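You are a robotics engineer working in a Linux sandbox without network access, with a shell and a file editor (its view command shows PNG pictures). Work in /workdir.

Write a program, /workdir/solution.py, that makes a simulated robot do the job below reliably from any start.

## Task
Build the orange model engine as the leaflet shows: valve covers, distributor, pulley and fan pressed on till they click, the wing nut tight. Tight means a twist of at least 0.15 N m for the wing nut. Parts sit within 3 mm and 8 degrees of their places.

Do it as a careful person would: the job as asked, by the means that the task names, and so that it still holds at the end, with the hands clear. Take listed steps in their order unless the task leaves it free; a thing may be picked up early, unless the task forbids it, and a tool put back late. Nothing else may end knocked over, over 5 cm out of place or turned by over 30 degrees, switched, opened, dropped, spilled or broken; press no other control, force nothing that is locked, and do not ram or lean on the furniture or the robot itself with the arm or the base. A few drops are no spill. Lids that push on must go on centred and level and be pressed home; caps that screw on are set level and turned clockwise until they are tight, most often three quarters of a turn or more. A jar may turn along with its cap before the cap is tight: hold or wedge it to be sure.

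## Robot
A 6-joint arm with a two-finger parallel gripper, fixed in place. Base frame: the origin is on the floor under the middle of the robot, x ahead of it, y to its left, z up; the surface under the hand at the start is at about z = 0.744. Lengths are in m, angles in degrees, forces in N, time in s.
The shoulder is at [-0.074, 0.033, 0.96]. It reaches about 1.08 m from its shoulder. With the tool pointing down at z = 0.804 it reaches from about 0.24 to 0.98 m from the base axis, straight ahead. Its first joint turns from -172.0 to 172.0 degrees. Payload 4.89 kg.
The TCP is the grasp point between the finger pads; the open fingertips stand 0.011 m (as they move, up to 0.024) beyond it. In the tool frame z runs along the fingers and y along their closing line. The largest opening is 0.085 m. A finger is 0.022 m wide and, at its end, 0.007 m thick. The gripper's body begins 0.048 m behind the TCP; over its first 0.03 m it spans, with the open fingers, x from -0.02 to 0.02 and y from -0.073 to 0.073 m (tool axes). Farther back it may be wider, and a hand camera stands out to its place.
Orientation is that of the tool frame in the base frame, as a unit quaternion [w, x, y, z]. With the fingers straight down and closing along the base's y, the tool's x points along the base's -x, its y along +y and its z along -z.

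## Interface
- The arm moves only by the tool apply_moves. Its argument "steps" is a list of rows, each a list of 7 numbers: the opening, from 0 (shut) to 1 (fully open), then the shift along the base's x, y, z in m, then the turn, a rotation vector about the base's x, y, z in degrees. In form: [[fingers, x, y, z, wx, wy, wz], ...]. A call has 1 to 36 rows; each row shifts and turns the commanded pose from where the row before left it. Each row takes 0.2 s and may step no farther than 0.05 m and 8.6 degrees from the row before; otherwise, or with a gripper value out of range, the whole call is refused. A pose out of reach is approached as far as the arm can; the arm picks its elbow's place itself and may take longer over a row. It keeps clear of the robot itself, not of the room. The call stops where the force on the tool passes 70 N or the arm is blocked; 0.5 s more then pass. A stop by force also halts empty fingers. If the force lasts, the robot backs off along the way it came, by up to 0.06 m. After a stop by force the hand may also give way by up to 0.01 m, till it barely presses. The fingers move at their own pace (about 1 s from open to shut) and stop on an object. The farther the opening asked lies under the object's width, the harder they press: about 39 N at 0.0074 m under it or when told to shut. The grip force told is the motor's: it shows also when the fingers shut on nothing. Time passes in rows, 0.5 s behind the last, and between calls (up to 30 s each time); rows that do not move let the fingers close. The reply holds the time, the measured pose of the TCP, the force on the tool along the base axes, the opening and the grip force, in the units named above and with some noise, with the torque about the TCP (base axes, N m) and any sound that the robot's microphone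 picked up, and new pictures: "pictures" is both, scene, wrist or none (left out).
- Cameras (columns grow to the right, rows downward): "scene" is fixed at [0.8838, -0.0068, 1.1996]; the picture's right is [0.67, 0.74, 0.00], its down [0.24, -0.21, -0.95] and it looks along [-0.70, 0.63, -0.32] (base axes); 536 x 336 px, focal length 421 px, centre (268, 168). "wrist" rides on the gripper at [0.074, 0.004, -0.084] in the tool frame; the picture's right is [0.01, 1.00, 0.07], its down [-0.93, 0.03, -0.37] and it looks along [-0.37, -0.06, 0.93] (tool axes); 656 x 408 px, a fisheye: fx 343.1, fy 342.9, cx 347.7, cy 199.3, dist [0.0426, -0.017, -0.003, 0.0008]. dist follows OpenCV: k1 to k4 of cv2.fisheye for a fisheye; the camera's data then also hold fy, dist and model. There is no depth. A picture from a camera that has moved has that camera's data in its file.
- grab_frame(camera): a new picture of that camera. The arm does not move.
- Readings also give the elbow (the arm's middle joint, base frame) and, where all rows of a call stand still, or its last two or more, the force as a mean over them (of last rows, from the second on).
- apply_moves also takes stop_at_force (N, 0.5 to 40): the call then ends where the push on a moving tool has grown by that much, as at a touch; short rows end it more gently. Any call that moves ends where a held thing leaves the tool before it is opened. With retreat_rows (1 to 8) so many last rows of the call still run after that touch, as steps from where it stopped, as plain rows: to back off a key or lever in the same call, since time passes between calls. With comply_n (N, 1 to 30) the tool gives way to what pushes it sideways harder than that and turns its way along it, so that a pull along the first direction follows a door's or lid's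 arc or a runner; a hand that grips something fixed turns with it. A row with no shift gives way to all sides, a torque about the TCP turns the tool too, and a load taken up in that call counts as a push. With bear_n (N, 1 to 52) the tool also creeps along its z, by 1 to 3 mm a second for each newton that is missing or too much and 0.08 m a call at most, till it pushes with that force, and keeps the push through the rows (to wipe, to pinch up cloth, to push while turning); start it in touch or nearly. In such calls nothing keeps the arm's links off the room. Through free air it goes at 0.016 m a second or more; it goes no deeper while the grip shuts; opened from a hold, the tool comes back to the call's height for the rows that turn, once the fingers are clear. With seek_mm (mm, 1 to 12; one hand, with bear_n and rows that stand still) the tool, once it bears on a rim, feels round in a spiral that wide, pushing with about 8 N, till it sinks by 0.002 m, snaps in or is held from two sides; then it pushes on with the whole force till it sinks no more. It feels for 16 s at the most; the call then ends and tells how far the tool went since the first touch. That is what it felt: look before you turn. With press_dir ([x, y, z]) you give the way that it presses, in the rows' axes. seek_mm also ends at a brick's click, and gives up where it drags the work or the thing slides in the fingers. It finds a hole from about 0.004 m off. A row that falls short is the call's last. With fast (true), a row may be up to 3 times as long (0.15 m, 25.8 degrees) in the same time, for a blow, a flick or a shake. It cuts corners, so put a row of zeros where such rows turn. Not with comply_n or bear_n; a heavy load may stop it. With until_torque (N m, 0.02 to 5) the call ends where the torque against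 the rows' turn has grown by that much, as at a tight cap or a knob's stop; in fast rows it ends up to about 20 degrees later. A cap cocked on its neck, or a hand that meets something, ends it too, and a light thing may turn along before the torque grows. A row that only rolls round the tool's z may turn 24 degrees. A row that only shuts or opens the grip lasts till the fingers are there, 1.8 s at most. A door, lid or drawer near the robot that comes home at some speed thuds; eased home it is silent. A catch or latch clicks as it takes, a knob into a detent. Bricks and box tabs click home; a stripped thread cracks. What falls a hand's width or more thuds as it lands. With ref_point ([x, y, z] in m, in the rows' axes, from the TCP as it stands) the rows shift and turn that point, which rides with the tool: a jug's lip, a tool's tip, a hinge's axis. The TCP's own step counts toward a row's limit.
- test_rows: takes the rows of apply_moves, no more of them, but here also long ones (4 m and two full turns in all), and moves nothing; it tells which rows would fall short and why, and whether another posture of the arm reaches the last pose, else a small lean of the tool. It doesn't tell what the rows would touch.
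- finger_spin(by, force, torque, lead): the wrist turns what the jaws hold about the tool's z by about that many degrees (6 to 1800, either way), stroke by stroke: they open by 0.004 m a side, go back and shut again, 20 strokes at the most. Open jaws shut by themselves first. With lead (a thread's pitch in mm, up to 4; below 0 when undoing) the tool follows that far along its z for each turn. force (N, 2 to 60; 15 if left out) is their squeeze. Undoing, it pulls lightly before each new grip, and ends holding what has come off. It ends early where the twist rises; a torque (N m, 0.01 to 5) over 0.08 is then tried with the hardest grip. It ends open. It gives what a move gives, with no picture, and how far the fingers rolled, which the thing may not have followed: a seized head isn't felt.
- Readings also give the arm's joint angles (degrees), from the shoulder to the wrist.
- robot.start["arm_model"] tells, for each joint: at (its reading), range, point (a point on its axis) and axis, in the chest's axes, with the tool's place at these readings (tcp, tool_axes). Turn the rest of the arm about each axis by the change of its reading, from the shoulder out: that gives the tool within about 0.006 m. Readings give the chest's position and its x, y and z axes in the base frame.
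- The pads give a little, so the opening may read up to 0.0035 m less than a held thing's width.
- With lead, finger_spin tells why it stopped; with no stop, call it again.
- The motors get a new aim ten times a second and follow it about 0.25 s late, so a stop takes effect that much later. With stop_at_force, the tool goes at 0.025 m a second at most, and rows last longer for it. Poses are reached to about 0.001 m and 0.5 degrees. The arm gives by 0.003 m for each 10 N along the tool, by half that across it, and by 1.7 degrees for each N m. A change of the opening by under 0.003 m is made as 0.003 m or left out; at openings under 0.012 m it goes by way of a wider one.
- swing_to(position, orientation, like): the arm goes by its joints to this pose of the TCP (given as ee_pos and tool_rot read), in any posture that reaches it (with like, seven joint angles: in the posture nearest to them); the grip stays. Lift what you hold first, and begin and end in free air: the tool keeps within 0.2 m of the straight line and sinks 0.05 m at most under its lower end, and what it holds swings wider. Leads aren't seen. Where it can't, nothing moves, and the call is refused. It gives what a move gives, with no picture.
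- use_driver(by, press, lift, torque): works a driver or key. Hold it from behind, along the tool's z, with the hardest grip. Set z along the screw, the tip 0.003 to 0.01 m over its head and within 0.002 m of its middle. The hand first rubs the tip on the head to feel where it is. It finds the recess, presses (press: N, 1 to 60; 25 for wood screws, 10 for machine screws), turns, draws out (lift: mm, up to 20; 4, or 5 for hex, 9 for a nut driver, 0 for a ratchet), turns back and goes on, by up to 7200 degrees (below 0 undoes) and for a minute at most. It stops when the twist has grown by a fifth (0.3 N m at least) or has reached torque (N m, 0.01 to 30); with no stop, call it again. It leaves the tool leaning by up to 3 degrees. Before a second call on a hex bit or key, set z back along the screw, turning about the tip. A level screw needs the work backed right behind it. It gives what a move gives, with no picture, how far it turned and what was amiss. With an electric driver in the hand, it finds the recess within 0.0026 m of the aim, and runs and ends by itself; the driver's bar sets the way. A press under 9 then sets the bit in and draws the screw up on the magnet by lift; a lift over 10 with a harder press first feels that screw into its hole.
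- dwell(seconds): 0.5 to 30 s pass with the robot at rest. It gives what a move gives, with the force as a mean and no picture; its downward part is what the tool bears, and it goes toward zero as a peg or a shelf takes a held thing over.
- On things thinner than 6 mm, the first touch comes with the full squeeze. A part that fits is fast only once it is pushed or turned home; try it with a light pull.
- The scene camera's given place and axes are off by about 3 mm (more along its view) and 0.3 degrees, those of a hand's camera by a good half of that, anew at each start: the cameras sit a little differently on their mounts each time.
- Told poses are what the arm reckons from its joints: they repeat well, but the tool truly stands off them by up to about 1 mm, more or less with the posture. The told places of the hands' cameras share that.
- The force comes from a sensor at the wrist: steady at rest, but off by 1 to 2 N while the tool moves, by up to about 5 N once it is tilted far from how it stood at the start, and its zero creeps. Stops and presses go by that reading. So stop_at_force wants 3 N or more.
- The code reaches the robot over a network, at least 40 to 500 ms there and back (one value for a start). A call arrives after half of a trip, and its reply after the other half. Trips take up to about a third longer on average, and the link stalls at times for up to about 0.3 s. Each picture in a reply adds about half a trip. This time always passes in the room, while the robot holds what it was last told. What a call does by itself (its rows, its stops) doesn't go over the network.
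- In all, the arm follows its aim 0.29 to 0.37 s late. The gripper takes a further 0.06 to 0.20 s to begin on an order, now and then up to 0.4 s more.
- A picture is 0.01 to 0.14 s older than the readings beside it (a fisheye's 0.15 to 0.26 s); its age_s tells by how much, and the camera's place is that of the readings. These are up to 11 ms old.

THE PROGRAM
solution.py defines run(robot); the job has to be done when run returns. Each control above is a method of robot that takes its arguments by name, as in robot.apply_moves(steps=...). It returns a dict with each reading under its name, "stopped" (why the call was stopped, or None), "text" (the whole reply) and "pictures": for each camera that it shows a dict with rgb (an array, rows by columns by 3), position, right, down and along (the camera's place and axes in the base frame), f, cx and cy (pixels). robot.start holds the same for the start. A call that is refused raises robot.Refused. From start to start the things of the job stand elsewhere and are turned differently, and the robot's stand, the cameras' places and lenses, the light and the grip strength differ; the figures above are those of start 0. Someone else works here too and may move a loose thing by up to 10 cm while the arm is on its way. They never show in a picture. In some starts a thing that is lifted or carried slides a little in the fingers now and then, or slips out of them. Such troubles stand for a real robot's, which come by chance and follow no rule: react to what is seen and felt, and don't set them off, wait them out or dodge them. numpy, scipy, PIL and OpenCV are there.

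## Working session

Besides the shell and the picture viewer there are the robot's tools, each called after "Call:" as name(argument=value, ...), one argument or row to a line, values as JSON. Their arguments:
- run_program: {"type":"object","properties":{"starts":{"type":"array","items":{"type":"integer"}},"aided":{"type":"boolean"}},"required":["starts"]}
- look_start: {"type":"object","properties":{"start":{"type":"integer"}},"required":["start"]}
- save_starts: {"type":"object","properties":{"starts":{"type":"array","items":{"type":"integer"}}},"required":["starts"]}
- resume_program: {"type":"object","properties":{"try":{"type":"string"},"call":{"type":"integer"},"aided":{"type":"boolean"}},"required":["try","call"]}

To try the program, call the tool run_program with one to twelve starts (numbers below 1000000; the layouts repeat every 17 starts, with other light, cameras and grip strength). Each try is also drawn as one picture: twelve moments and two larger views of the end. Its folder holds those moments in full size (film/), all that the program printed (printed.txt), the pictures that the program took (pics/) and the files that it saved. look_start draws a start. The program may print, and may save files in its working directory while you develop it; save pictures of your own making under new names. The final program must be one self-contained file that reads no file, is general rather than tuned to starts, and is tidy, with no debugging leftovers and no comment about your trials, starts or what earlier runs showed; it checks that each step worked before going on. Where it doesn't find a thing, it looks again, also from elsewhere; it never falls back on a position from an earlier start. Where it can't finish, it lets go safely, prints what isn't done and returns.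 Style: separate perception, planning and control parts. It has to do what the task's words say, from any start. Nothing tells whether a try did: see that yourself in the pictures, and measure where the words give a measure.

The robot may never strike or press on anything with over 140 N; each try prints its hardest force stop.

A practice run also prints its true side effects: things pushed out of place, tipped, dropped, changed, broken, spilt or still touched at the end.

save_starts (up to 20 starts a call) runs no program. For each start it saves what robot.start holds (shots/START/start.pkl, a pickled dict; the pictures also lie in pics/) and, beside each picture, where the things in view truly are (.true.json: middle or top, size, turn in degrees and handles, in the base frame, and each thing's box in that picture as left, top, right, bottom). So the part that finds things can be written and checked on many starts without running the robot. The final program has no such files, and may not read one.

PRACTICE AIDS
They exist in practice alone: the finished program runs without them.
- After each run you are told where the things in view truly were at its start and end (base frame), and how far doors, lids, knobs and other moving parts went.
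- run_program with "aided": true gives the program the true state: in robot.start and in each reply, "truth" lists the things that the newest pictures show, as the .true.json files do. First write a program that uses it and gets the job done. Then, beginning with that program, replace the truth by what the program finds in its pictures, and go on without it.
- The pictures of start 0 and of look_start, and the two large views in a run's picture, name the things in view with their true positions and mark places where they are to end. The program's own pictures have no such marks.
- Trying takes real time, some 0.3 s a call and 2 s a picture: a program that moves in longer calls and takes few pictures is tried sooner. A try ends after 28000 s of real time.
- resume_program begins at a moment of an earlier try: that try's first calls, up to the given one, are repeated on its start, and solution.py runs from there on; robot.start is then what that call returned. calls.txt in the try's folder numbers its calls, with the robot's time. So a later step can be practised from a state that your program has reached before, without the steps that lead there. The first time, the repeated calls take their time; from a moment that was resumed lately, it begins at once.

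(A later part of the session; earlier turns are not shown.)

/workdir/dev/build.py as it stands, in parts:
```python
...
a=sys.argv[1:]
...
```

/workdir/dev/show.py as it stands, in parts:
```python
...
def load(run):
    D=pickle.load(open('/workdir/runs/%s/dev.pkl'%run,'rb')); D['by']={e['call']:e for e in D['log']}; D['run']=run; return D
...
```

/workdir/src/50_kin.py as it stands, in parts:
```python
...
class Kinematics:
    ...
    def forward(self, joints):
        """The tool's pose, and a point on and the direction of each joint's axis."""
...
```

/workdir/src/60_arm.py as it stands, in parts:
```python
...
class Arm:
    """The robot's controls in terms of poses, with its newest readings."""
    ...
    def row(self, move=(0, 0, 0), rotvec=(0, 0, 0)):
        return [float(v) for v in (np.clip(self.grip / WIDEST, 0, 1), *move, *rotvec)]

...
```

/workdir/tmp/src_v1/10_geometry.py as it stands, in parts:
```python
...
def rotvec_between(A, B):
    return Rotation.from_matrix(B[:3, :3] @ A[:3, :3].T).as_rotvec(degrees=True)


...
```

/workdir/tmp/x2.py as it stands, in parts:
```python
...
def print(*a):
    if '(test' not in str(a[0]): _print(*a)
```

```bash
cd /workdir && cat src/24_kinds.py src/33_plan.py src/36_parts.py
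```

```text
def manifold_shape():
    shape = Shape().box(both(17), both(36), (0, 16)).bore(2.8, 0, 16)
    for side in (-1, 1):
        shape.bore(2.4, 26 * side, 16).lathe([(2, 15), (2, 21)], shift(11 * side * Y))
        shape.spot(on_top(11 * side, 18), 3, 'marked').spot(underneath(11 * side), 3, 'plain')
    return shape


def distributor_shape():
    shape = Shape(0.9).lathe([(7.7, 0), (8.5, 0.8), (8.5, 11.2)]).lathe([(6, 11), (6, 21)]).hole(2.9, underneath(0))
    shape.lathe([(8.3, 20), (9.5, 21.2), (9.5, 32.8), (8.3, 34)])
    return shape.lathe([(7.5, 33.5), (7.5, 37.5)], edges=False)


def cover_shape():
    shape = Shape(1.5).box(both(13), both(48), (0, 7)).box(both(12.5), both(47.4), (7, 16), bevel=3.1)
    for y in (-18, -6, 6, 18):
        shape.spot(on_top(y, 16.5), 5, 'marked').spot(underneath(y), 5, 'plain')
    shape.hole(2.8, underneath(-30)).hole(2.8, underneath(30))
    return shape.box(both(8.5), both(41), (15.5, 17), edges=False)


def pulley_shape():
    shape = Shape(0.9).lathe([(14.2, 0), (14.2, 14)])
    shape.hole(4, on_top(0, 15)).spot(on_top(0, 15), 2.5, 'lighter')
    return shape.hole(2.9, underneath(0)).spot(underneath(0), 2.2, 'darker')


def fan_shape():
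    shape = Shape().lathe([(9, 0), (9, 25), (8, 26)]).spot(on_top(0, 26), 4, 'plain')
    for k in range(6):
        shape.box((6, 25.4), both(5.5), both(0.5), shift(13 * Z) @ turn(60 * k * Z) @ turn(20 * X))
    return shape.hole(2.9, underneath(0)).spot(underneath(0), 4, 'marked')


def carburetor_shape():
    shape = Shape(1.0).box(both(15), both(16), (0, 22)).bore(2.8, 0, 22)
    for side in (-1, 1):
        shape.bore(2.4, 11 * side, 22).box(both(12), (16 * side, 23 * side), (5, 19), bevel=2)
        screw = shift((16.5 * side, 0, 8)) @ turn(90 * side * Y)
        shape.hole(3.5, screw).spot(screw, 2.2, 'lighter')
    return shape


def cleaner_shape():
    shape = Shape().lathe([(29, 14.5), (29, 17)]).lathe([(29, 0), (29, 2.5)]).bore(2.8, 0, 17)
    return shape.lathe([(27.5, 1), (27.5, 16)], edges=False)


def nut_shape():
    shape = Shape(0.7).lathe([(6.9, 0), (6.9, 6.9)]).bore(2.6, 0, 6.9)
    for side in (np.eye(4), turn(180 * Z)):
        shape.prism([(4, 1), (14.3, 7.8), (15.1, 14.8), (9, 14.7), (4, 6)], both(1.6), side)
    return shape


class Pinch(NamedTuple):
    """Two opposite faces of a part that the pads can hold; they close along the frame's y."""
    frame: np.ndarray
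    width: float
    xs: tuple
    zs: tuple


class Kind(NamedTuple):
    """A kind of part. Its frame lies in the middle of the face that goes on first."""
    name: str
    shape: Shape
    tints: list          # colours, each with the solids that have it
    period: int          # the turn about z that leaves it the same; 0 if it is round
    rests: list          # the turns in which it can lie, the usual one first
    pinches: list        # the ways to hold it for mounting
    spares: list         # further ways to hold it, to lay it down anew
    bare: float          # the fingers keep this far from its bottom while they mount it
    leans: tuple         # angles between the fingers and its axis, the best one first


class Step(NamedTuple):
    """A step of the leaflet."""
    kind: Kind
    seat: np.ndarray     # in the engine's frame, in mm; the part goes on against its z
    peg: float           # the length of the pegs or the stud that it slides onto
    fixing: str


def face_pinches(height, half_x, half_y):
    """The pinches across a part's bottom and top."""
    return [Pinch(shift(height / 2 * Z) @ turn(a * X), height, both(half_x), both(half_y)) for a in both(90)]


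STEEL, CHROME, BLACK, YELLOW = ([(tint, slice(None))] for tint in ('steel', 'chrome', 'black', 'yellow'))
TWO_TONE = [('steel', slice(2)), ('blue', slice(2, None))]
UPRIGHT, UPSIDE_DOWN, ON_SIDE, ON_END = np.eye(4), turn(180 * Y), turn(90 * Y), turn(90 * X)
ALONG, ACROSS = np.eye(4), turn(90 * Z)
STRAIGHT = (0, 15, -15, 30, -30, 45, -45)
SLANTED = (45, 35, 25, 15, -45, -35, -25, -15)

MANIFOLD = Kind('intake manifold', manifold_shape(), STEEL, 180,
                [UPRIGHT, ON_END, ON_SIDE, turn(163 * Y), UPSIDE_DOWN],
                [Pinch(ACROSS, 34, both(36), (0, 16))],
                [Pinch(ALONG, 72, both(16), (0, 16)), *face_pinches(16, 16, 36)],
                7.5, STRAIGHT)
DISTRIBUTOR = Kind('distributor', distributor_shape(), TWO_TONE, 0,
                   [turn(87 * Y), UPRIGHT, UPSIDE_DOWN],
                   [Pinch(ACROSS, 19, (0, 0), (21, 33))],
                   [Pinch(ACROSS, 17, (0, 0), (1, 11)), *face_pinches(34, 6, 6)],
                   10, (60, 70, -45, -60, 80, -75, -35))
COVER = Kind('valve cover', cover_shape(), BLACK, 180,
             [UPRIGHT, ON_END, ON_SIDE, UPSIDE_DOWN],
             [Pinch(ACROSS, 26, both(48), (0, 14))],
             face_pinches(16, 10, 44),
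             3.0, STRAIGHT)
PULLEY = Kind('pulley', pulley_shape(), YELLOW, 0,
              [UPRIGHT, ON_SIDE, UPSIDE_DOWN],
              [Pinch(ACROSS, 30, (0, 0), (1, 13))],
              face_pinches(14, 10, 10),
              1.5, SLANTED)
FAN = Kind('fan', fan_shape(), YELLOW, 60,
           [UPRIGHT, turn(38 * X), turn(72 * X), turn(142 * X), UPSIDE_DOWN],
           [Pinch(turn(a * Z), 18, (0, 0), (16, 26)) for a in range(0, 60, 15)],
           [Pinch(turn(a * Z), 18, (0, 0), (0, 10)) for a in range(0, 60, 15)],
           16.5, SLANTED)
CARBURETOR = Kind('carburetor', carburetor_shape(), YELLOW, 180,
                  [UPRIGHT, ON_SIDE, ON_END, UPSIDE_DOWN],
                  [Pinch(ACROSS, 30, both(16), (0, 22))],
                  [Pinch(ALONG, 46, both(10), (7, 17))],
                  6, STRAIGHT)
CLEANER = Kind('air cleaner', cleaner_shape(), CHROME, 0,
               [UPRIGHT, ON_SIDE],
               [Pinch(ACROSS, 58, (0, 0), (0, 17))],
               face_pinches(17, 20, 20),
               2.5, STRAIGHT)
NUT = Kind('wing nut', nut_shape(), YELLOW, 180,
           [UPRIGHT, turn(25 * X), ON_END, turn(125 * X), UPSIDE_DOWN],
           [Pinch(ALONG, 13.8, (0, 0), (0, 7))],
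           [Pinch(ALONG, 3.2, both(14), (9, 15)), Pinch(ACROSS, 30, (0, 0), (8, 15))],
           1.5, (0,))

STEPS = [Step(MANIFOLD, STUD @ shift(DECK * Z), STUD_TOP - DECK, 'rest'),
         Step(DISTRIBUTOR, DISTRIBUTOR_SEAT, 8, 'click'),
         Step(COVER, BANKS[0], 5, 'click'),
         Step(COVER, BANKS[1], 5, 'click'),
         Step(PULLEY, CRANK, 8, 'click'),
         Step(FAN, PUMP, 8, 'click'),
         Step(CARBURETOR, STUD @ shift(120 * Z), STUD_TOP - 120, 'rest'),
         Step(CLEANER, STUD @ shift(142 * Z), STUD_TOP - 142, 'rest'),
         Step(NUT, STUD @ shift(159 * Z), STUD_TOP - 159, 'screw')]


def tinted(rgb, tint):
    """How well each colour suits a part of this tint, from 0 to 1."""
    red, green, blue = np.moveaxis(rgb + 10, -1, 0)
    brightest = np.maximum(np.maximum(red, green), blue)
    if tint == 'yellow':
        value = np.maximum(((red + green) / 2 - blue) / brightest / 0.25 - 0.8, np.clip((red - 200) / 30, 0, 0.7))
    elif tint == 'black':
        value = np.minimum(np.maximum((190 - brightest) / 70, 0.5), 1.6 - np.abs(blue - red) / brightest / 0.2)
    elif tint == 'blue':
        value = np.minimum((blue - green) / brightest / 0.15 - 0.7, (blue - red) / brightest / 0.2 - 1)
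    elif tint == 'chrome':
        value = np.maximum(1.2 + (red - blue) / brightest / 0.15, 0.3)
    else:
        value = 1.7 - np.abs((red - blue) / brightest - 0.08) / 0.15
    return np.clip(value, 0, 1)


class Plan:
    """A stretch of the table as seen from straight above, merged from several views."""

    CELL = 1.25 * MM

    def __init__(self, views, frame, xs, ys, known, screens=()):
        self.views, self.frame = views, frame
        x, y = np.meshgrid(np.arange(*xs, self.CELL), np.arange(*ys, self.CELL))
        self.places = np.stack([x, y, 0 * x], -1)
        self.covered = [cv2.dilate(view.silhouette(known + view.blockers), np.ones((7, 7))) for view in views]
        self.hidden = [np.zeros(x.shape, bool) for _ in views]
        for screen, (view, hidden) in itertools.product(screens, zip(views, self.hidden)):
            hidden |= screen.hides(apply(frame, self.places.reshape(-1, 3) + 5 * MM * Z), view.eye, 4 * MM).reshape(x.shape)
        self._levels = {}

    def level(self, height):
        """Edge directions, colours, how much is seen and how much it stands out, on a level above the table."""
        key = round(height / (2 * MM))
        if key not in self._levels:
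            points = apply(self.frame, self.places + 2 * MM * key * Z)
            total, weights = 0, 1e-9
            for view, covered, hidden in zip(self.views, self.covered, self.hidden):
                pixels = view.project(points)
                colours = sample(view.plain, pixels)
                free = view.contains(pixels) & (sample(covered, pixels) == 0) & ~hidden
                weight = free * unit(view.eye - points)[..., 2] ** 8 / (view.eye[2] - points[..., 2]) ** 4
                total = total + weight[..., None] * np.dstack([edge_directions(colours), colours, np.ones_like(weight)])
                weights = weights + weight[..., None]
            merged = (total / weights).astype(np.float32)
            nearest = ndimage.distance_transform_edt(merged[..., 5] < 0.5, return_distances=False, return_indices=True)
            colours = merged[..., 2:5][tuple(nearest)]
            ground = cv2.medianBlur(colours.astype(np.uint8), 81).astype(np.float32)
            contrast = np.linalg.norm(colours - ground, axis=-1) / (ground.mean(-1) + 60)
            merged = cv2.GaussianBlur(merged, (0, 0), 0.9)
            self._levels[key] = merged[..., :2], colours, merged[..., 5], np.clip(contrast / 0.22 - 0.4, 0, 1)
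        return self._levels[key]

    def matches(self, body, tints=(), above=0.0, count=3):
        """The best (score, body) over all shifts of a body that is posed at the frame's origin."""
        points, tangents, _ = body.shape.seen_edges(body.local(0.5 * Z))
        points, normals = body.world(points), np.cross(tangents @ body.T[:3, :3].T, Z)[:, :2]
        use = (points[:, 2] > above) & (np.linalg.norm(normals, axis=1) > 0.5)
        points, normals = points[use], unit(normals[use])
        directions, colours, seen, salient = self.level(np.median(points[:, 2]))
        half = int(np.abs(points[:, :2]).max() / self.CELL) + 10
        cells = np.round(points[:, :2] / self.CELL).astype(np.int32) + half
        stamp = np.zeros((3, 2 * half + 1, 2 * half + 1), np.float32)
        stamp[:, cells[:, 1], cells[:, 0]] = np.column_stack([doubled(normals), np.ones(len(cells))]).T

        def area(pieces):
            mask = np.zeros_like(stamp[0])
            for _, corners in body.shape.solids[pieces]:
                outline = np.round(body.world(corners)[:, :2] / self.CELL).astype(np.int32) + half
                cv2.fillConvexPoly(mask, cv2.convexHull(outline), 1)
            return mask

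        def swept(image, kernel):
            return cv2.filter2D(np.ascontiguousarray(image), -1, kernel, borderType=cv2.BORDER_CONSTANT)

        def shown(kernel):
            return np.maximum(swept(seen, kernel), 0.7 * kernel.sum())

        scores = (swept(directions[..., 0], stamp[0]) + swept(directions[..., 1], stamp[1])) / shown(stamp[2])
        if tints:
            whole = area(slice(None))
            around = cv2.dilate(whole, np.ones((13, 13))) - cv2.dilate(whole, np.ones((3, 3)))
            apart = swept(salient * seen, whole) / shown(whole) - swept(salient * seen, around) / shown(around)
            suits = sum(swept(tinted(colours, tint) * seen, area(pieces)) for tint, pieces in tints) / shown(whole)
            scores = (scores + 0.5 * apart) * (0.4 + 0.6 * suits)
        found = []
        for _ in range(count):
            row, column = np.unravel_index(scores.argmax(), scores.shape)
            found.append((float(scores[row, column]), body.at(self.frame @ shift(self.places[row, column]) @ body.T)))
            cv2.circle(scores, (int(column), int(row)), 12, 0, -1)
        return found


def middle(body):
    return body.world(sum(body.shape.bounds) / 2)


def resting(kind, rest, scale):
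    """The part lying in this turn on the level z = 0, with its middle over the origin."""
    body = Body(kind.shape, rest, scale)
    return body.at(shift(-np.r_[middle(body)[:2], body.world(kind.shape.corners())[:, 2].min()]) @ rest)


def markings(body, view, others):
    """For each telling place of the part that the view shows: how squarely, and how well it suits, from -1 to 1."""
    disc = grid(0.25, 3 * X, 3 * Y)
    inner, outer = np.linalg.norm(disc, axis=1) <= 1, np.abs(np.linalg.norm(disc, axis=1) - 2.6) < 0.3
    for frame, radius, look in body.shape.spots:
        points = body.world(apply(frame, disc * radius) * MM)
        line, pixels = unit(view.eye - points.mean(0)), view.project(points)
        facing = line @ body.T[:3, :3] @ frame[:3, 2]
        if facing > 0.3 and view.contains(pixels).all() and not any(
                other.hides(points[inner] + 4 * MM * line, view.eye, 0).any() for other in [*view.blockers, *others]):
            colours = sample(view.rgb, pixels)
            if look in ('marked', 'plain'):
                grey = colours[inner].mean(-1)
                sign = np.log2((grey.std() + 0.1) / (grey.mean() + 40) / 0.05)
            else:
                sign = np.log((colours[inner, 2].mean() + 20) / (colours[outer, 2].mean() + 20)) / 0.25 - 0.4
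            yield facing, np.clip(sign, -1, 1) * (1 if look in ('marked', 'lighter') else -1)


def likeness(kind, body, views, others):
    """How much the pictures look like this part in this pose, from 0 to 1."""
    total, weights, marks = 0.0, 1e-9, []
    for view in views:
        support, count = edge_support(body, view, others)
        free = view.silhouette(view.blockers) == 0
        suits = np.concatenate([tinted(view.plain[(view.silhouette([body], pieces) > 0) & free], tint)
                                for tint, pieces in kind.tints])
        if count >= 8 and len(suits):
            weight = count / np.linalg.norm(view.eye - middle(body)) ** 2
            total += weight * support * (0.4 + 0.6 * min(1, 1.6 * suits.mean()))
            weights += weight
            marks += markings(body, view, others)
    amiss = sum(facing * (1 - suits) / 2 for facing, suits in marks) / (sum(facing for facing, _ in marks) + 0.1)
    return total / weights * (1 - 0.25 * amiss)


def settle_on_table(body, views, others, reaches=(3, 2, 1.5)):
    """The lying part fitted to the views."""
    return fit(body, views, (5, 5, 0.6, 1, 1, 8), shift(middle(body)), reaches, others)


def distinct(scored, count, gap):
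    """The best bodies, without those that repeat a better one."""
    chosen = []
    for body in leaders(scored, len(scored)):
        if len(chosen) < count and all(np.linalg.norm(middle(body) - middle(other)) > gap
                                       or angle_between(body.T[:3, 2], other.T[:3, 2]) > 60 for other in chosen):
            chosen.append(body)
    return chosen


def best_views(body, views, others, count=3):
    """The views that show the body best: whole, near and from above."""
    centre = middle(body)
    scored = [(len(expected_edges(body, view, others)[0]) * unit(view.eye - centre)[2] ** 4, view) for view in views]
    return leaders([pair for pair in scored if pair[0] > 0], count)


def find_parts(kind, rests, plan, scale, others, guesses=(), count=4):
    """The (likeness, body) of the places in the plan where a part of this kind may lie, the best first."""
    guesses, found = list(guesses), []
    for rest in rests:
        body = resting(kind, rest, scale)
        radius = np.linalg.norm(body.world(kind.shape.corners())[:, :2], axis=1).max()
        period = kind.period if abs(rest[2, 2]) > 0.99 else 360
        yaws = np.arange(0, max(period, 1), np.degrees(3 * MM / radius))
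        guesses += distinct([match for yaw in yaws for match in plan.matches(body.at(turn(yaw * Z) @ body.T), kind.tints)],
                            count, 0.008)
    for guess in guesses:
        views = best_views(guess, plan.views, others)
        if views:
            body = settle_on_table(guess, views, others)
            if all(other.distance(middle(body)[None])[0] > 3 * MM for other in others):
                found.append((likeness(kind, body, views, others), body))
    return sorted(found, key=lambda pair: -pair[0])


def recognise(kind, plan, others, guess):
    """The (likeness, body) of the ways in which the part may lie or lean in close views, the best first."""
    found = find_parts(kind, kind.rests, plan, guess.scale, others, [guess])
    for body in distinct(found, 3, 0.008) * (len(plan.views) > 1):
        body = fit(body, plan.views, (5, 5, 5, 15, 15, 10), shift(middle(body)), (7, 6, 5, 4, 3, 2, 1.5), others)
        found.append((0.85 * likeness(kind, body, plan.views, others), body))
    return sorted(found, key=lambda pair: -pair[0])


def find_in_hand(load, view, others):
    """The (support, load) of a held part. It is taken to have slid in the fingers only where that clearly shows."""
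    body, (across, closing, ahead) = load.at(view.tool @ load.T), view.tool[:3, :3].T
    pads = view.tool @ shift((fingertip(view.opening) - 6 * MM) * Z)
    along = best_shifts(body, view, grid(0.5 * MM, 0.012 * body.T[:3, 2]), 1.0, others, 2)
    anyhow = [found for angle in range(-30, 31, 3) for found in best_shifts(
        body.at(about(pads[:3, 3], angle * closing) @ body.T), view, grid(0.7 * MM, 0.012 * across, 0.012 * ahead), 1.2, others)]
    results = [(-1, (0.0, body))]
    for doubt, guesses in ((0, [body]), (0.08, leaders(along, 2)), (0.2, leaders(anyhow, 3))):
        support, found = best_fit(guesses, [view], (0.7, 0.5, 0.7, 0.5, 0.5 + 5 * doubt, 0.5), pads, others, reaches=(3, 2, 1.5))
        if found:
            moved, line = (middle(found) - middle(body)) / MM, unit(middle(body) - view.eye)
            unseen = max(0, abs(moved @ line) - 1.3 * np.linalg.norm(np.cross(moved, line)))
            results.append((support - doubt - 0.06 * unseen, (support, found)))
    support, found = leaders(results, 1)[0]
    find_in_hand.all = [round(r[1][0], 2) for r in results[1:]]  #DEV
    return support, found.at(inverse(view.tool) @ found.T)


def find_on_seat(step, home, views, others):
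    """The (likeness, body) of a part that sits on its pegs, home or not."""
    kind, reach = step.kind, (step.peg + 3) * MM * home.scale / 2
    twists = [0] if kind is COVER else range(0, max(kind.period, 1), 4)
    shifts = grid(0.5 * MM, reach * home.T[:3, 2]) + reach * home.T[:3, 2]
    guesses = [found for view, twist in itertools.product(views, twists)
               for found in best_shifts(home.at(home.T @ turn(twist * Z)), view, shifts, 1.2, others)]
    fitted = [fit(guess, views, (0.7, 0.7, 3, 1.5, 1.5, 3), others=others) for guess in [home] + leaders(guesses, 5)]
    return max(((likeness(kind, body, views, others), body) for body in fitted), key=lambda pair: pair[0])
```

```bash
cd /workdir && cat dev/build.py dev/wrap.py tmp/x2.py dev/n.sh dev/calls.py; ls runs/019_start13 | head -20
```

```text
# build.py [final] [-v] [resume RUN CALL FILE]
import sys,glob,pickle,base64,zlib,re
a=sys.argv[1:]
s=''.join(open(f).read() for f in sorted(glob.glob('/workdir/src/*.py')))
if 'final' in a: s=''.join(l for l in s.splitlines(True) if not l.rstrip().endswith('#DEV'))
else:
    s+=open('/workdir/dev/wrap.py').read()+'VERBOSE=%s\nSTATE=None\n'%('-v' in a)
    if 'resume' in a:
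        run,call,f=a[a.index('resume')+1:][:3]
        m=[m for m in pickle.load(open('/workdir/runs/%s/dev.pkl'%run,'rb'))['marks'] if m['call']==int(call)][-1]
        s+='STATE=pickle.loads(zlib.decompress(base64.b64decode(%r)))\n'%base64.b64encode(zlib.compress(pickle.dumps(m)))+open(f).read()
    if 'extra' in a: s+=open(a[a.index('extra')+1]).read()
compile(s,'solution.py','exec'); open('/workdir/solution.py','w').write(s); print(len(s.splitlines()),'lines')


# ---------------- development wrapper ----------------
import pickle, base64, zlib, time, traceback
np.set_printoptions(precision=2, suppress=True, linewidth=200, legacy='1.25')
DEV = dict(log=[], notes=[], marks=[], calls=0, truth={}, tiles=[])
TRUE = {'intake manifold':MANIFOLD,'distributor':DISTRIBUTOR,'finned valve cover':COVER,'crank pulley':PULLEY,'cooling fan':FAN,'carburetor':CARBURETOR,'round air cleaner':CLEANER,'wing nut':NUT}
CENTRE = {'intake manifold':10.25,'distributor':17,'finned valve cover':8,'crank pulley':7,'cooling fan':13,'carburetor':11,'round air cleaner':8.5,'wing nut':7.4}
def mm(v): return np.round(np.asarray(v) * 1000, 1)
def _name(body): return next((n for n, k in TRUE.items() if k.shape is body.shape), 'engine')
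def note(*a, body=None, view=None):
    text = '%d ' % DEV['calls'] + ' '.join(str(x) for x in a).replace('np.float64', '')
    if body:
        n = _name(body); cs = DEV['truth'].get(n)
        if cs:
            e, t = min(((body.world(CENTRE[n] * MM * Z) - c, t) for c, t in cs), key=lambda p: np.linalg.norm(p[0]))
            text += ' err%s' % mm(e) + (' TILT%d' % t if abs(t - angle_between(body.T[:3, 2], Z)) > 5 else '')
    DEV['notes'].append(dict(text=text, call=DEV['calls'], body=(_name(body), body.T, body.scale) if body else None,
                             view=view and (getattr(view, 'call', 0), view.T, view.tool, view.opening)))
    if VERBOSE: print(text)
def _plain(x):
    if isinstance(x, Body): return ('Body', 'leaflet' if x.shape is LEAFLET else _name(x), x.T, x.scale)
    if isinstance(x, (Transfer, Berth)): return (type(x).__name__, *map(_plain, x))
    if isinstance(x, Part): return ('Part', [s is x.step for s in STEPS].index(True))
    return x
def _rich(x, bench):
    if isinstance(x, tuple) and x and isinstance(x[0], str):
        if x[0] == 'Body': return Body({'engine': ENGINE, 'leaflet': LEAFLET}.get(x[1]) or TRUE[x[1]].shape, x[2], x[3])
        if x[0] == 'Part': return bench.parts[x[1]]
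        return globals()[x[0]](*[_rich(y, bench) for y in x[1:]])
    return x
def mark(fitter, *extra):
    b, a = fitter.bench, fitter.arm
    DEV['marks'].append(dict(call=DEV['calls'], start={k: v for k, v in START.items() if k in ('arm_model', 'chest axes', 'chest position')},
        arm=dict(correction=a.correction, mounts=a.mounts, grip=a.grip), engine=_plain(b.engine), leaflet=_plain(b.leaflet),
        parts=[(_plain(p.body), {k: v for k, v in vars(p).items() if k not in ('body', 'step', 'kind')}) for p in b.parts], load=_plain(fitter.load), extra=[_plain(x) for x in extra],
        more={k: v for k, v in vars(b).items() if isinstance(v, np.ndarray)}))
    note('MARK', len(extra))
class Logged:
    def __init__(self, robot): self.r, self.start, self.Refused = robot, START, robot.Refused
    def __getattr__(self, name):
        def call(**kw):
            o = getattr(self.r, name)(**kw); DEV['calls'] += 1
            e = dict(o, call=DEV['calls'], name=name, kw=kw)
            if o.get('pictures'):
                e['pictures'] = {c: dict(p, rgb=None) for c, p in o['pictures'].items()}
                DEV['truth'] = {}
                for t in o.get('truth') or []: DEV['truth'].setdefault(t['name'], []).append((np.array(t.get('centre', (0, 0, 0))), t.get('tilt')))
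            DEV['log'].append(e)
            return {k: v for k, v in o.items() if k != 'truth'}
        return call
_view = Arm.view
def _tagged(self, reply):
    v = _view(self, reply); v.call = DEV['calls']; return v
Arm.view = _tagged
def restore(robot):
    m = STATE; arm = Arm(robot); vars(arm).update(m['arm']); bench = Bench(arm); fitter = Fitter(arm, bench)
    bench.engine, bench.leaflet, bench.wrist = _rich(m['engine'], bench), _rich(m['leaflet'], bench), wrist_shape(arm.mount)
    vars(bench).update(m['more'])
    for p, (b, done) in zip(bench.parts, m['parts']): p.body = _rich(b, bench); vars(p).update(done)
    fitter.load = _rich(m['load'], bench)
    return fitter, [_rich(x, bench) for x in m['extra']]
_run = run
def run(robot):
    global START
    START = dict(robot.start, **(STATE['start'] if STATE else {})); DEV['calls'] = STATE['call'] if STATE else 0
    DEV['log'].append(dict(START, call=DEV['calls'], name='start', kw={}, pictures={c: dict(p, rgb=None) for c, p in (START.get('pictures') or {}).items()}))
    t0 = time.time()
    try:
        if STATE:
            fitter, extra = restore(Logged(robot)); resumed(fitter, *extra)
        else: _run(Logged(robot))
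    except Exception:
        print(traceback.format_exc()[-900:])
    finally:
        print('calls', DEV['calls'], 'real %.0fs cpu %.0fs' % (time.time() - t0, time.process_time()))
        pickle.dump(DEV, open('dev.pkl', 'wb')); open('notes.txt', 'w').write('\n'.join(n['text'] for n in DEV['notes']) + '\n')
_carry=Fitter.carry; _dropped=set()
def _drop_carry(self,part,transfer,views,to_seat):
    bench,arm=self.bench,self.arm
    if id(part) in _dropped or not to_seat: return _carry(self,part,transfer,views,to_seat)
    _dropped.add(id(part)); rng=np.random.default_rng(int(abs(START['pictures']['scene']['position'][0])*1e5)+len(_dropped))
    space=bench.space(part); spots=free_spots(space, apply(bench.engine.T, grid(0.02, 0.18 * X, 0.02 * Y) - 0.02 * Y))
    tr=None
    for k in range(8):
        rest=turn(rng.uniform(60,110)*(X,Y)[rng.integers(2)])@pose(part.body.T[:3,:3]) if part.kind is DISTRIBUTOR else turn(rng.uniform(60,110)*(X,Y)[rng.integers(2)])
        tr=plan_laying(space,part.kind,part.body,rest,spots)
        if tr: break
    if not tr: return _carry(self,part,transfer,views,to_seat)
    def dropping(part,berth):
        del self.lay_down
        T=shift(rng.uniform(.04,.07)*Z)@berth.tool; T2=about(T[:3,3],rng.normal(0,9,3))@T
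        bench.travel(T2 if space.room_along([T2],.085)>0 else T,self.load); arm.set_grip(berth.opening); raise Setback('(test drop)')
    self.lay_down=dropping
    try: _carry(self,part,tr,views,False)
    finally: vars(self).pop('lay_down',None)
Fitter.carry=_drop_carry
_print=print
def print(*a):
    if '(test' not in str(a[0]): _print(*a)
#!/bin/bash
# n.sh RUN regex
grep -v 'MARK' /workdir/runs/$1/notes.txt | awk '{ if ($2=="peck") {n++; last=$0; if (n>2) next} else {if (n>2) print "  ..(" n ") " last; n=0}; print }' | grep -E "$2" | cut -c1-140
import pickle,sys,numpy as np
D=pickle.load(open('/workdir/runs/%s/dev.pkl'%sys.argv[1],'rb')); a,b=map(int,sys.argv[2:4])
std=set(D['log'][0])|{'mean force',"joints allow a turn about the tool's z of",'truth'}
for e in D['log']:
    if a<=e['call']<=b: print(e['call'],e['t'],len(e['kw'].get('steps',[])),{k:v for k,v in e['kw'].items() if k not in('steps','press_dir')},e['ee_pos'],e['wrist_force'],e['wrist_torque'],e['opening'],e['grasp_force'],{k:str(v)[:45] for k,v in e.items() if k not in std})
calls.txt
dev.pkl
film
film.png
notes.txt
pics
printed.txt
solution.py
```

```bash
cd /workdir && dev/n.sh 019_start13 '.' | head -60
```

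```text
17 stock valve cover [0.67, 0.66] err[ 0.  -0.5 -0.5]
17 stock valve cover [0.66, 0.32] err[-0.3  0.2  0. ]
17 stock intake manifold [0.66, 0.4] err[-0.3 -0.5 -0.2]
17 stock air cleaner [0.89, 0.19] err[-0.1 -0.1  0.7]
17 stock fan [0.79, 0.15] err[-0.4  0.1  0.7]
17 stock carburetor [0.66, 0.16] err[-0.4 -0.6  0.6]
17 stock distributor [0.42, 0.32] err[-0.2  0.7  0.2]
17 stock wing nut [0.66, 0.16] err[-0.   0.2 -0. ]
17 stock pulley [0.77, 0.14] err[-0.2 -0.7 -0.3]
20 inspect pulley 1 [(0.55, 1), (0.39, 180)] err[ 0.3 -0.4  0.4]
24 inspect pulley 3 [(0.61, 0), (0.43, 180)] err[ 0.1 -0.5 -0.1]
24 aside pulley 0.9
27 pregrasp pulley 0.48 [ 0.1 -0.  -0. ] err[ 0.3 -0.6 -0.2]
29 grip False [-0.2 -0.1  0.2] 27.7 27.2 47.1 [ 0.17 -0.2   1.06]
31 load pulley [0.62, 0.66, 0.67] [ 0.1 -0.2  0.2] [ 0.1 -0.   0.1] err[ 0.  -0.6  0.3]
34 laid [-0.  -0.5 -0.6]
39 inspect intake manifold 1 [(0.97, 0), (0.47, 90)] err[ 0.  -0.5 -0.3]
43 inspect intake manifold 3 [(0.74, 0), (0.3, 89)] err[-0.2 -0.4 -0.3]
43 plan mount 1.9 lean 0 0 tilt 0
47 pregrasp intake manifold 0.98 [ 0. -0. -0.] err[-0.2 -0.4 -0.3]
49 grip False [0.4 0.9 0.6] 31.4 31.2 47.2 [-0.72 -0.65  1.29]
51 load manifold [0.91, 0.92, 0.93] [ 0.1 -0.5  0.2] [ 0.1 -0.1 -0.1] err[ 0.5 -0.2 -0.4]
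56 laid [ 0.1 -0.6 -0.1]
58 SETBACK intake manifold the arm fell short
61 inspect intake manifold 1 [(0.95, 1), (0.47, 90)] err[-0.1  0.2 -0.4]
65 inspect intake manifold 3 [(0.75, 0), (0.51, 179)] err[-0.3  0.2 -0.2]
65 plan mount 1.9 lean 0 0 tilt 0
69 pregrasp intake manifold 0.77 [ 0.  -0.1 -0. ] err[-0.3  0.2 -0.2]
71 grip False [-0.1 -0.1 -0.2] 31.4 31.2 46.6 [-0.33 -0.36  1.33]
73 load manifold [0.69, 0.73, 0.78] [0.3 0.3 0. ] [ 0.  -0.2  0.1] err[ 0.  -0.8 -0.3]
76 load manifold [0.69, 0.69, 0.73] [-0.4 -0.   0.4] [-0.1 -0.1  0.1] err[ 0.4 -0.2 -0.7]
76 engine 0.8 [-0.3  0.1 -0.5] [-0.04  0.01  0.02]
80 peck [-0.1  0.2 -0.1] [ 0.28 -0.15  0.6 ] True None
81 load manifold [0.75, 0.75, 0.75] [ 0.  -0.  -0.1] [ 0.  -0.  -0.2] err[-0.1  0.1 -0.3]
84 seated intake manifold True 0.9 [-0.2  0.2 -0.6] [-0.2 -0.1  0.2] err[-0.3  0.2 -0.4]
87 inspect distributor 1 [(0.63, 87), (0.32, 0)] err[-0.6  0.3  0.5]
91 inspect distributor 3 [(0.58, 87), (0.24, 95)] err[-0.6  0.1 -0.1]
91 plan lay 2.2 lean 34 33 tilt 87
94 pregrasp distributor 0.63 [-0.1 -0.1  0. ] err[-0.7 -0.  -0.1]
96 grip False [ 0.4  0.9 -0.1] 15.7 14.0 46.8 [-1.31 -0.57  0.9 ]
98 load distributor [0.52, 0.51, 0.6] [ 0.2 -0.6 -0.1] [ 0.1 -0.  -0. ] err[ 0.  -1.   0.5]
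101 laid [-0.3  0.5 -0.1]
106 inspect distributor 1 [(0.68, 87), (0.36, 0)] err[-0.6 -0.3  0.3]
110 inspect distributor 3 [(0.6, 87), (0.21, 94)] err[-0.5 -0.3 -0. ]
110 plan mount 1.8 lean 27 60 tilt 0
114 pregrasp distributor 0.66 [-0.1 -0.  -0.1] err[-0.5 -0.3 -0.1]
116 grip False [-0.3 -0.6  0.3] 17.6 17.2 46.3 [-0.59  0.41  0.73]
118 load distributor [0.48, 0.49, 0.5] [ 0.   0.5 -0.1] [0.  0.2 0.2] err[ 0.4 -0.1  0.8]
123 SETBACK distributor it slipped out of the fingers
126 inspect distributor 1 [(0.45, 87), (0.27, 0)] err[0.1 0.7 0.4]
130 inspect distributor 3 [(0.56, 87), (0.21, 88)] err[ 0.1  0.4 -0.6]
130 plan lay 0.2 lean 3 3 tilt 87
133 pregrasp distributor 0.63 [ 0.1 -0.  -0.1] err[ 0.2  0.4 -0.7]
135 grip False [0.  0.  0.6] 17.6 17.2 46.5 [-0.58  0.18  1.25]
137 load distributor [0.44, 0.44, 0.44] [-0.3  0.1 -0.4] [0.  0.  0.1] err[ 0.   0.4 -0.6]
141 SETBACK distributor it slipped out of the fingers
144 inspect distributor 1 [(0.66, 180), (0.34, 0)] err[-0.6 -0.   3.6]
148 inspect distributor 3 [(0.53, 180), (0.26, 1)] err[0.  0.2 0.3]
148 plan lay 1.9 lean 30 63 tilt 87
151 pregrasp distributor 0.52 [-0.3 -0.  -0. ] err[-0.3  0.2  0.2]
```

```bash
cd /workdir && grep -n "SETBACK\|plan " runs/019_start13/notes.txt | sed -n 8,22p; python dev/calls.py 019_start13 56 59 | cut -c1-400; python - <<'E'
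import pickle
D=pickle.load(open('runs/019_start13/dev.pkl','rb'))
for e in D['log']:
    if e['call']==58: print(e['text']); print(e['kw']); print(e['joint angles'])
E
```

```text
64:141 SETBACK distributor it slipped out of the fingers
68:148 plan lay 1.9 lean 30 63 tilt 87
76:167 plan mount 1.9 lean 27 60 tilt 0
90:199 SETBACK valve cover the arm fell short
92:202 SETBACK valve cover the arm fell short
94:205 SETBACK valve cover the arm fell short
96:208 SETBACK valve cover the arm fell short
98:211 SETBACK valve cover the arm fell short
100:214 SETBACK valve cover the arm fell short
102:217 SETBACK valve cover the arm fell short
104:220 SETBACK valve cover the arm fell short
106:223 SETBACK valve cover the arm fell short
108:226 SETBACK valve cover the arm fell short
110:229 SETBACK valve cover the arm fell short
112:232 SETBACK valve cover the arm fell short
56 199.0 4 {'stop_at_force': 3} [0.0602, -0.6646, 0.7694] [-0.8, -0.5, 1.4] [0.12, -0.02, 0.13] 0.0312 46.6 {'stopped in row 4': 'the force on the tool changed by as much as w'}
57 200.8 2 {} [0.0603, -0.6646, 0.7694] [-0.8, -0.3, 1.1] [0.11, -0.08, 0.11] 0.0472 0.1 {}
58 202.8 5 {} [0.0603, -0.6645, 0.8043] [-0.8, -1.1, 0.4] [0.21, -0.17, 0.18] 0.0472 0.0 {}
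59 204.7 2 {} [0.0603, -0.6645, 0.8043] [-0.5, -1.3, 0.4] [0.24, -0.14, 0.21] 0.0853 0.1 {}
t: 202.8
ee_pos: [0.0603, -0.6645, 0.8043]
tool_rot: [-0.012, 0.932, 0.039, 0.36]
wrist_force: [-0.8, -1.1, 0.4]
wrist_torque: [0.21, -0.17, 0.18]
opening: 0.0472
grasp_force: 0.0
joint angles: [-114.6, 42.7, 0.0, 86.7, 105.7, 54.0, 52.9]
elbow: [-0.053, -0.2649, 1.272]
joints allow a turn about the tool's z of: [120.0, -220.0]
chest position: [-0.0002, 0.0001, 0.9602]
chest axes: [[1.0, 0.0, 0.0], [0.0, 1.0, 0.0], [0.0, 0.0, 1.0]]
{'steps': [[0.5578806682620705, 0.0, 0.0, 0.008750000000000008, 0.0, 0.0, 0.0], [0.5578806682620705, 0.0, 0.0, 0.008750000000000008, 0.0, 0.0, 0.0], [0.5578806682620705, 0.0, 0.0, 0.008750000000000008, 0.0, 0.0, 0.0], [0.5578806682620705, 0.0, 0.0, 0.008750000000000008, 0.0, 0.0, 0.0], [0.5578806682620705, 0.0, 0.0, 0.0, 0.0, 0.0, 0.0]]}
[-114.6, 42.7, 0.0, 86.7, 105.7, 54.0, 52.9]
```

```bash
cd /workdir && python - <<'E'
import pickle,numpy as np
np.set_printoptions(precision=3,suppress=True,linewidth=200)
D=pickle.load(open('runs/019_start13/dev.pkl','rb'))
prev=None
for e in D['log']:
    if e['call'] in (51,52,53,54,196,197,198,199,200,201,202):
        s=np.array(e['kw']['steps']); print(e['call'],len(s),'cmd',np.array(prev['ee_pos'])+s[:,1:4].sum(0),'got',e['ee_pos'],e['joint angles'],e['stopped'],[l for l in e['text'].split('\n') if l.split(':')[0] not in D['log'][0] and 'joints allow' not in l and 'truth' not in l][:3])
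    prev=e
print(D['log'][0]['arm_model']['range'])
E
dev/n.sh 019_start13 '^(19|20)[0-9] '
```

```text
51 2 cmd [ 0.059 -0.664  0.804] got [0.0595, -0.6641, 0.8043] [-114.5, 42.7, 0.0, 86.6, 105.5, 54.3, 52.6] None ['mean force: [-0.85, -0.58, -0.17]']
52 35 cmd [ 0.34  -0.477  0.855] got [0.06, -0.6638, 0.8695] [-114.5, 37.5, 0.0, 84.4, 98.3, 54.3, 52.6] None ["out of reach, approached as far as the arm can: row 3 (row 3: the arm would meet the robot's body; short by 0.019 m and 0.0 degrees)"]
53 3 cmd [ 0.06  -0.664  0.87 ] got [0.0599, -0.6638, 0.8693] [-114.5, 37.5, 0.0, 84.5, 98.3, 54.3, 52.6] None ['mean force: [-0.85, -0.62, -0.33]']
54 4 cmd [ 0.06  -0.664  0.804] got [0.0601, -0.664, 0.804] [-114.5, 42.7, 0.0, 86.6, 105.6, 54.3, 52.7] None []
196 2 cmd [ 0.17  -0.543  0.892] got [0.1704, -0.5428, 0.8922] [-108.9, 30.2, 0.0, 142.2, 222.6, 52.8, 153.3] None ['mean force: [-1.93, -2.12, 0.28]']
197 2 cmd [ 0.17  -0.543  0.892] got [0.1704, -0.5428, 0.8922] [-108.9, 30.2, 0.0, 142.2, 222.6, 52.8, 153.3] None ['mean force: [-1.96, -2.13, 0.27]']
198 36 cmd [ 0.171 -0.729  0.922] got [0.1704, -0.5428, 0.8922] [-108.9, 30.2, 0.0, 142.2, 222.6, 52.8, 153.3] None ["out of reach, approached as far as the arm can: row 1 (row 1: the arm would meet the robot's body; short by 0.03 m and 0.0 degrees)"]
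199 12 cmd [ 0.173 -0.579  0.781] got [0.1704, -0.5428, 0.8922] [-108.9, 30.2, 0.0, 142.2, 222.6, 52.8, 153.3] None ["out of reach, approached as far as the arm can: row 1 (row 1: the arm would meet the robot's body; short by 0.004 m and 4.0 degrees)"]
200 2 cmd [ 0.17  -0.543  0.892] got [0.1704, -0.5428, 0.8922] [-108.9, 30.2, 0.0, 142.2, 222.6, 52.8, 153.3] None ['mean force: [-1.88, -2.14, 0.31]']
201 36 cmd [ 0.171 -0.729  0.922] got [0.1704, -0.5428, 0.8922] [-108.9, 30.2, 0.0, 142.2, 222.6, 52.8, 153.3] None ["out of reach, approached as far as the arm can: row 1 (row 1: the arm would meet the robot's body; short by 0.03 m and 0.0 degrees)"]
202 12 cmd [ 0.173 -0.579  0.781] got [0.1704, -0.5428, 0.8922] [-108.9, 30.2, 0.0, 142.2, 222.6, 52.8, 153.3] None ["out of reach, approached as far as the arm can: row 1 (row 1: the arm would meet the robot's body; short by 0.004 m and 4.0 degrees)"]
[[-170.0, 170.0], [-95.0, 112.0], [0.0, 0.0], [2.0, 164.0], [-66.0, 273.0], [-170.0, 170.0], [-175.0, 175.0]]
196 seated distributor True 0.45 [ 0.1  0.3 -0.5] [ 0.3 -0.2  0. ] err[-0.4 -0.5 -0.1]
199 SETBACK valve cover the arm fell short
202 SETBACK valve cover the arm fell short
205 SETBACK valve cover the arm fell short
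208 SETBACK valve cover the arm fell short
```

```bash
cd /workdir && python - <<'E'
import pickle,numpy as np,glob,re
np.set_printoptions(precision=3,suppress=True,linewidth=200)
D=pickle.load(open('runs/019_start13/dev.pkl','rb'))
print(D['log'][0]['pictures']['scene']['position'], D['log'][0]['ee_pos'], D['log'][0]['joint angles'])
for e in D['log']:
    if e['call'] in (52,198,199): print(e['call'],np.array(e['kw']['steps'])[:5], e['tool_rot'], e['elbow'])
    if 185<e['call']<197: print(e['call'],e['ee_pos'],e['joint angles'],e['elbow'])
print(D['log'][0]['arm_model'])
for f in sorted(glob.glob('runs/*/dev.pkl')):
    try: D=pickle.load(open(f,'rb'))
    except Exception as ex: continue
    if not isinstance(D,dict) or 'log' not in D: continue
    k=[(e['call'],e['joint angles'],re.findall(r'row \d+: ([^;]*);',e.get('text',''))[:1]) for e in D['log'] if 'out of reach' in e.get('text','')]
    if k: print(f,len(k),k[:2])
E
```

```text
[-0.599 -0.701  1.224] [0.384, -0.289, 1.0657] [-59.6, -9.8, 0.0, 110.3, 100.4, 90.1, -59.7]
52 [[0.    0.    0.    0.028 0.    0.    0.   ]
 [0.    0.    0.    0.028 0.    0.    0.   ]
 [0.    0.    0.    0.028 0.    0.    0.   ]
 [0.    0.    0.    0.028 0.    0.    0.   ]
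 [0.    0.    0.    0.    0.    0.    0.   ]] [-0.013, 0.933, 0.042, 0.357] [-0.041, -0.238, 1.297]
186 [0.1857, -0.5739, 0.8744] [-105.1, 35.7, 0.0, 136.3, 224.5, 55.6, 156.7] [0.0019, -0.2409, 1.305]
187 [0.1856, -0.5738, 0.8742] [-105.1, 36.0, 0.0, 136.3, 225.1, 55.5, 156.8] [0.001, -0.243, 1.3042]
188 [0.1856, -0.5736, 0.8741] [-105.2, 36.3, 0.0, 136.3, 225.7, 55.3, 156.8] [0.0012, -0.2449, 1.3018]
189 [0.1853, -0.5737, 0.873] [-105.3, 36.6, 0.0, 136.3, 226.0, 55.2, 156.6] [0.0, -0.2461, 1.3011]
190 [0.1853, -0.5738, 0.8732] [-105.2, 36.4, 0.0, 136.4, 225.7, 55.3, 156.7] [0.0002, -0.2451, 1.3019]
191 [0.1853, -0.5739, 0.8732] [-105.2, 36.2, 0.0, 136.3, 225.2, 55.4, 156.5] [0.0009, -0.2441, 1.3029]
192 [0.1853, -0.5739, 0.8733] [-105.2, 36.1, 0.0, 136.3, 225.1, 55.4, 156.5] [0.0009, -0.2441, 1.3029]
193 [0.1853, -0.5739, 0.8733] [-105.1, 36.0, 0.0, 136.3, 224.8, 55.6, 156.5] [0.0019, -0.243, 1.3041]
194 [0.185, -0.5731, 0.8723] [-105.1, 35.7, 0.0, 136.5, 224.1, 55.8, 156.2] [0.0021, -0.241, 1.3049]
195 [0.1704, -0.5428, 0.8923] [-108.9, 30.2, 0.0, 142.2, 222.7, 52.8, 153.3] [-0.0031, -0.2039, 1.3271]
196 [0.1704, -0.5428, 0.8922] [-108.9, 30.2, 0.0, 142.2, 222.6, 52.8, 153.3] [-0.0029, -0.205, 1.327]
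198 [[ 1.     0.     0.     0.03   0.     0.     0.   ]
 [ 1.     0.     0.     0.     0.     0.     0.   ]
 [ 1.     0.    -0.009  0.     0.971  5.486  3.063]
 [ 1.     0.    -0.009  0.     1.065  5.406  3.471]
 [ 1.     0.    -0.009  0.     1.156  5.296  3.876]] [0.264, 0.735, -0.462, 0.419] [-0.0029, -0.205, 1.327]
199 [[ 1.     0.    -0.004  0.     1.967 -0.264  4.008]
 [ 1.     0.    -0.004  0.     1.967 -0.264  4.008]
 [ 1.     0.    -0.004  0.     2.091 -0.432  3.975]
 [ 1.     0.    -0.004  0.     2.091 -0.432  3.975]
 [ 1.     0.    -0.004  0.     2.221 -0.592  3.928]] [0.264, 0.735, -0.462, 0.419] [-0.0029, -0.205, 1.327]
{'at': [-59.63, -9.83, 0.0, 110.26, 100.45, 90.07, -59.7], 'range': [[-170.0, 170.0], [-95.0, 112.0], [0.0, 0.0], [2.0, 164.0], [-66.0, 273.0], [-170.0, 170.0], [-175.0, 175.0]], 'point': [[0.06, 0.0, 0.0], [0.1791, 0.0698, 0.0], [0.1791, 0.0698, 0.0], [0.0293, 0.0662, 0.4188], [0.2242, -0.2665, 0.3478], [0.3338, -0.2023, 0.3478], [0.3843, -0.2887, 0.2479]], 'axis': [[0.0, 0.0, 1.0], [0.8628, 0.5055, 0.0], [0.0, 0.0, 0.0], [0.8628, 0.5055, 0.0], [-0.8628, -0.5055, 0.0], [-0.5055, 0.8628, -0.0004], [-0.0009, -0.001, -1.0]], 'slides': [False, False, False, False, False, False, False], 'tcp': [0.3842, -0.2888, 0.1058], 'tool_axes': [[-1.0, -0.0012, 0.0009], [-0.0012, 1.0, -0.001], [-0.0009, -0.001, -1.0]]}
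runs/014_start15/dev.pkl 2 [(323, [23.7, 38.3, 0.0, 70.0, 107.3, 89.2, 175.6], ['joint 6 at its end (1 is at the shoulder)']), (324, [23.4, 38.2, 0.0, 70.0, 107.2, 88.5, 175.5], ['joint 6 at its end (1 is at the shoulder)'])]
runs/014_start3/dev.pkl 2 [(312, [56.0, 23.3, 0.0, 95.7, 118.4, 90.1, 175.6], ['joint 6 at its end (1 is at the shoulder)']), (313, [56.0, 23.2, 0.0, 95.8, 118.4, 90.0, 175.6], ['joint 6 at its end (1 is at the shoulder)'])]
runs/014_start6/dev.pkl 2 [(575, [53.3, 41.5, 0.0, 61.9, 103.5, 90.5, 175.3], ['joint 6 at its end (1 is at the shoulder)']), (576, [53.3, 41.5, 0.0, 61.9, 103.5, 90.4, 175.3], ['joint 6 at its end (1 is at the shoulder)'])]
runs/014_start9/dev.pkl 2 [(351, [17.4, 26.3, 0.0, 89.0, 114.7, 88.6, 175.3], ['joint 6 at its end (1 is at the shoulder)']), (352, [17.4, 26.3, 0.0, 89.0, 114.8, 88.6, 175.3], ['joint 6 at its end (1 is at the shoulder)'])]
runs/017_start25/dev.pkl 1 [(28, [50.0, 53.6, 0.0, 144.7, 250.6, 28.7, 145.6], ["the arm would meet the robot's body"])]
runs/019_start13/dev.pkl 50 [(52, [-114.5, 37.5, 0.0, 84.4, 98.3, 54.3, 52.6], ["the arm would meet the robot's body"]), (198, [-108.9, 30.2, 0.0, 142.2, 222.6, 52.8, 153.3], ["the arm would meet the robot's body"])]
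```

View /workdir/runs/019_start13/film.png

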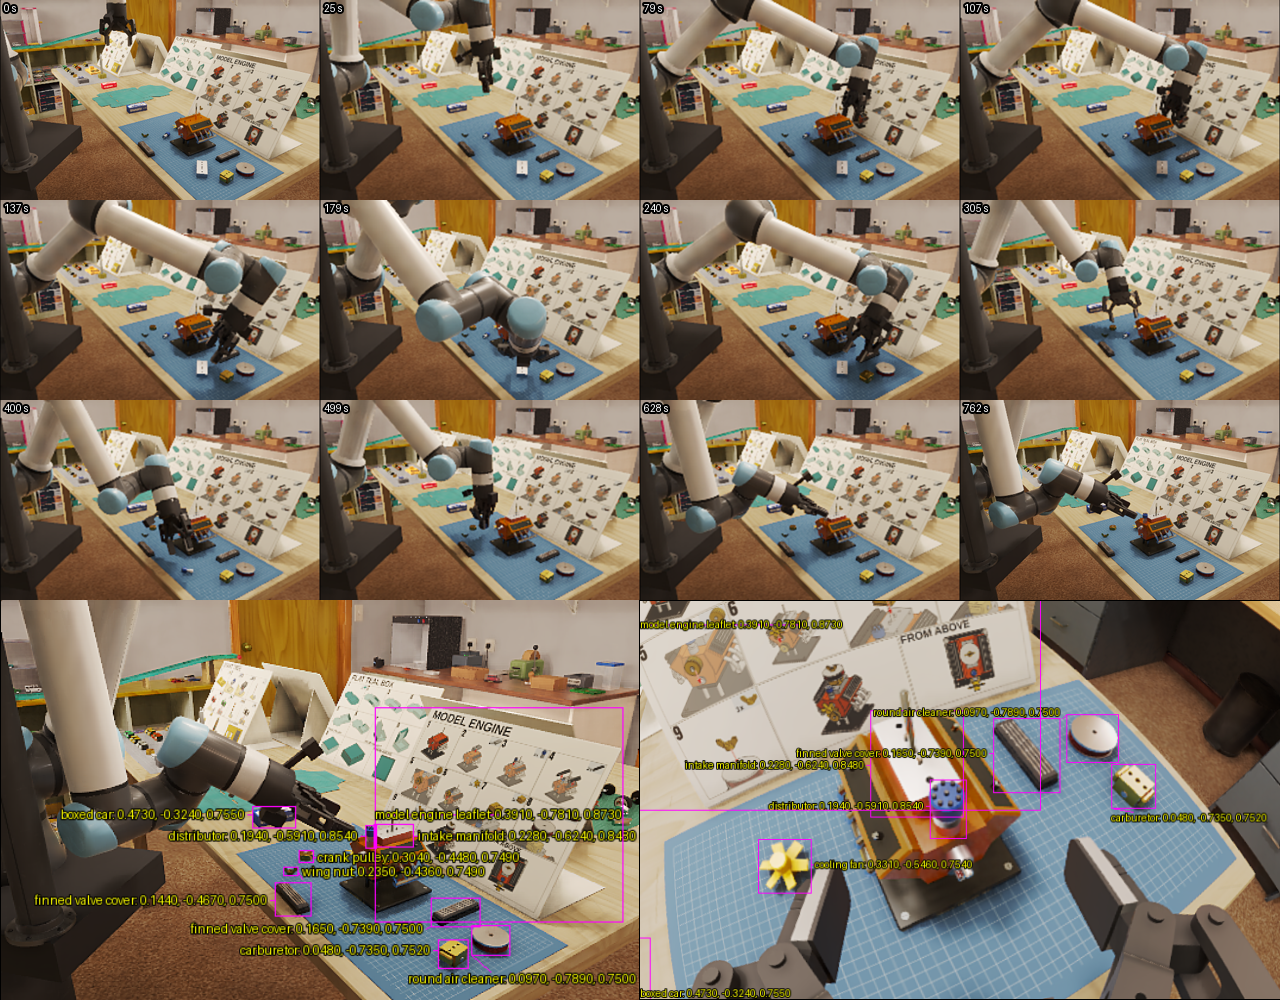

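```bash
cd /workdir && cat > tmp/x3.py <<'E'
def _run(robot):
    arm=Arm(robot); K=arm.kinematics
    print('scene',robot.start['pictures']['scene']['position'])
    shown=False
    for j2,j3,j4,j5 in ((0,90,90,90),(15,90,105,90),(30,84,98,54),(30,70,100,90),(45,50,95,90),(30,142,222,53)):
        out=[]
        for end in (-165,165):
            q0=K.home.copy(); q1=np.array([q0[0],j2,j3,j4,j5,q0[5]]); q2=q1.copy(); q2[0]=end
            qs=list(np.linspace(q0,q1,5)[1:])+list(np.linspace(q1,q2,33)[1:])
            Ts=[K.forward(q)[0] for q in qs]
            rows=[arm.row(b[:3,3]-a[:3,3],rotvec_between(a,b)) for a,b in zip([arm.tool]+Ts,Ts)]
            try: r=robot.test_rows(steps=rows)
            except robot.Refused as e: print('ref',e); continue
            if not shown: print(r['text'][:900]); print(list(r)); shown=True
            import re
            out.append([(int(n),round(qs[int(n)-1][0]),w[-12:]) for n,w in re.findall(r'row (\d+): ([^;]*);',r['text'])][:3])
        print((j2,j3,j4,j5),out)
E
python dev/build.py extra tmp/x3.py
```

```text
2149 lines
```

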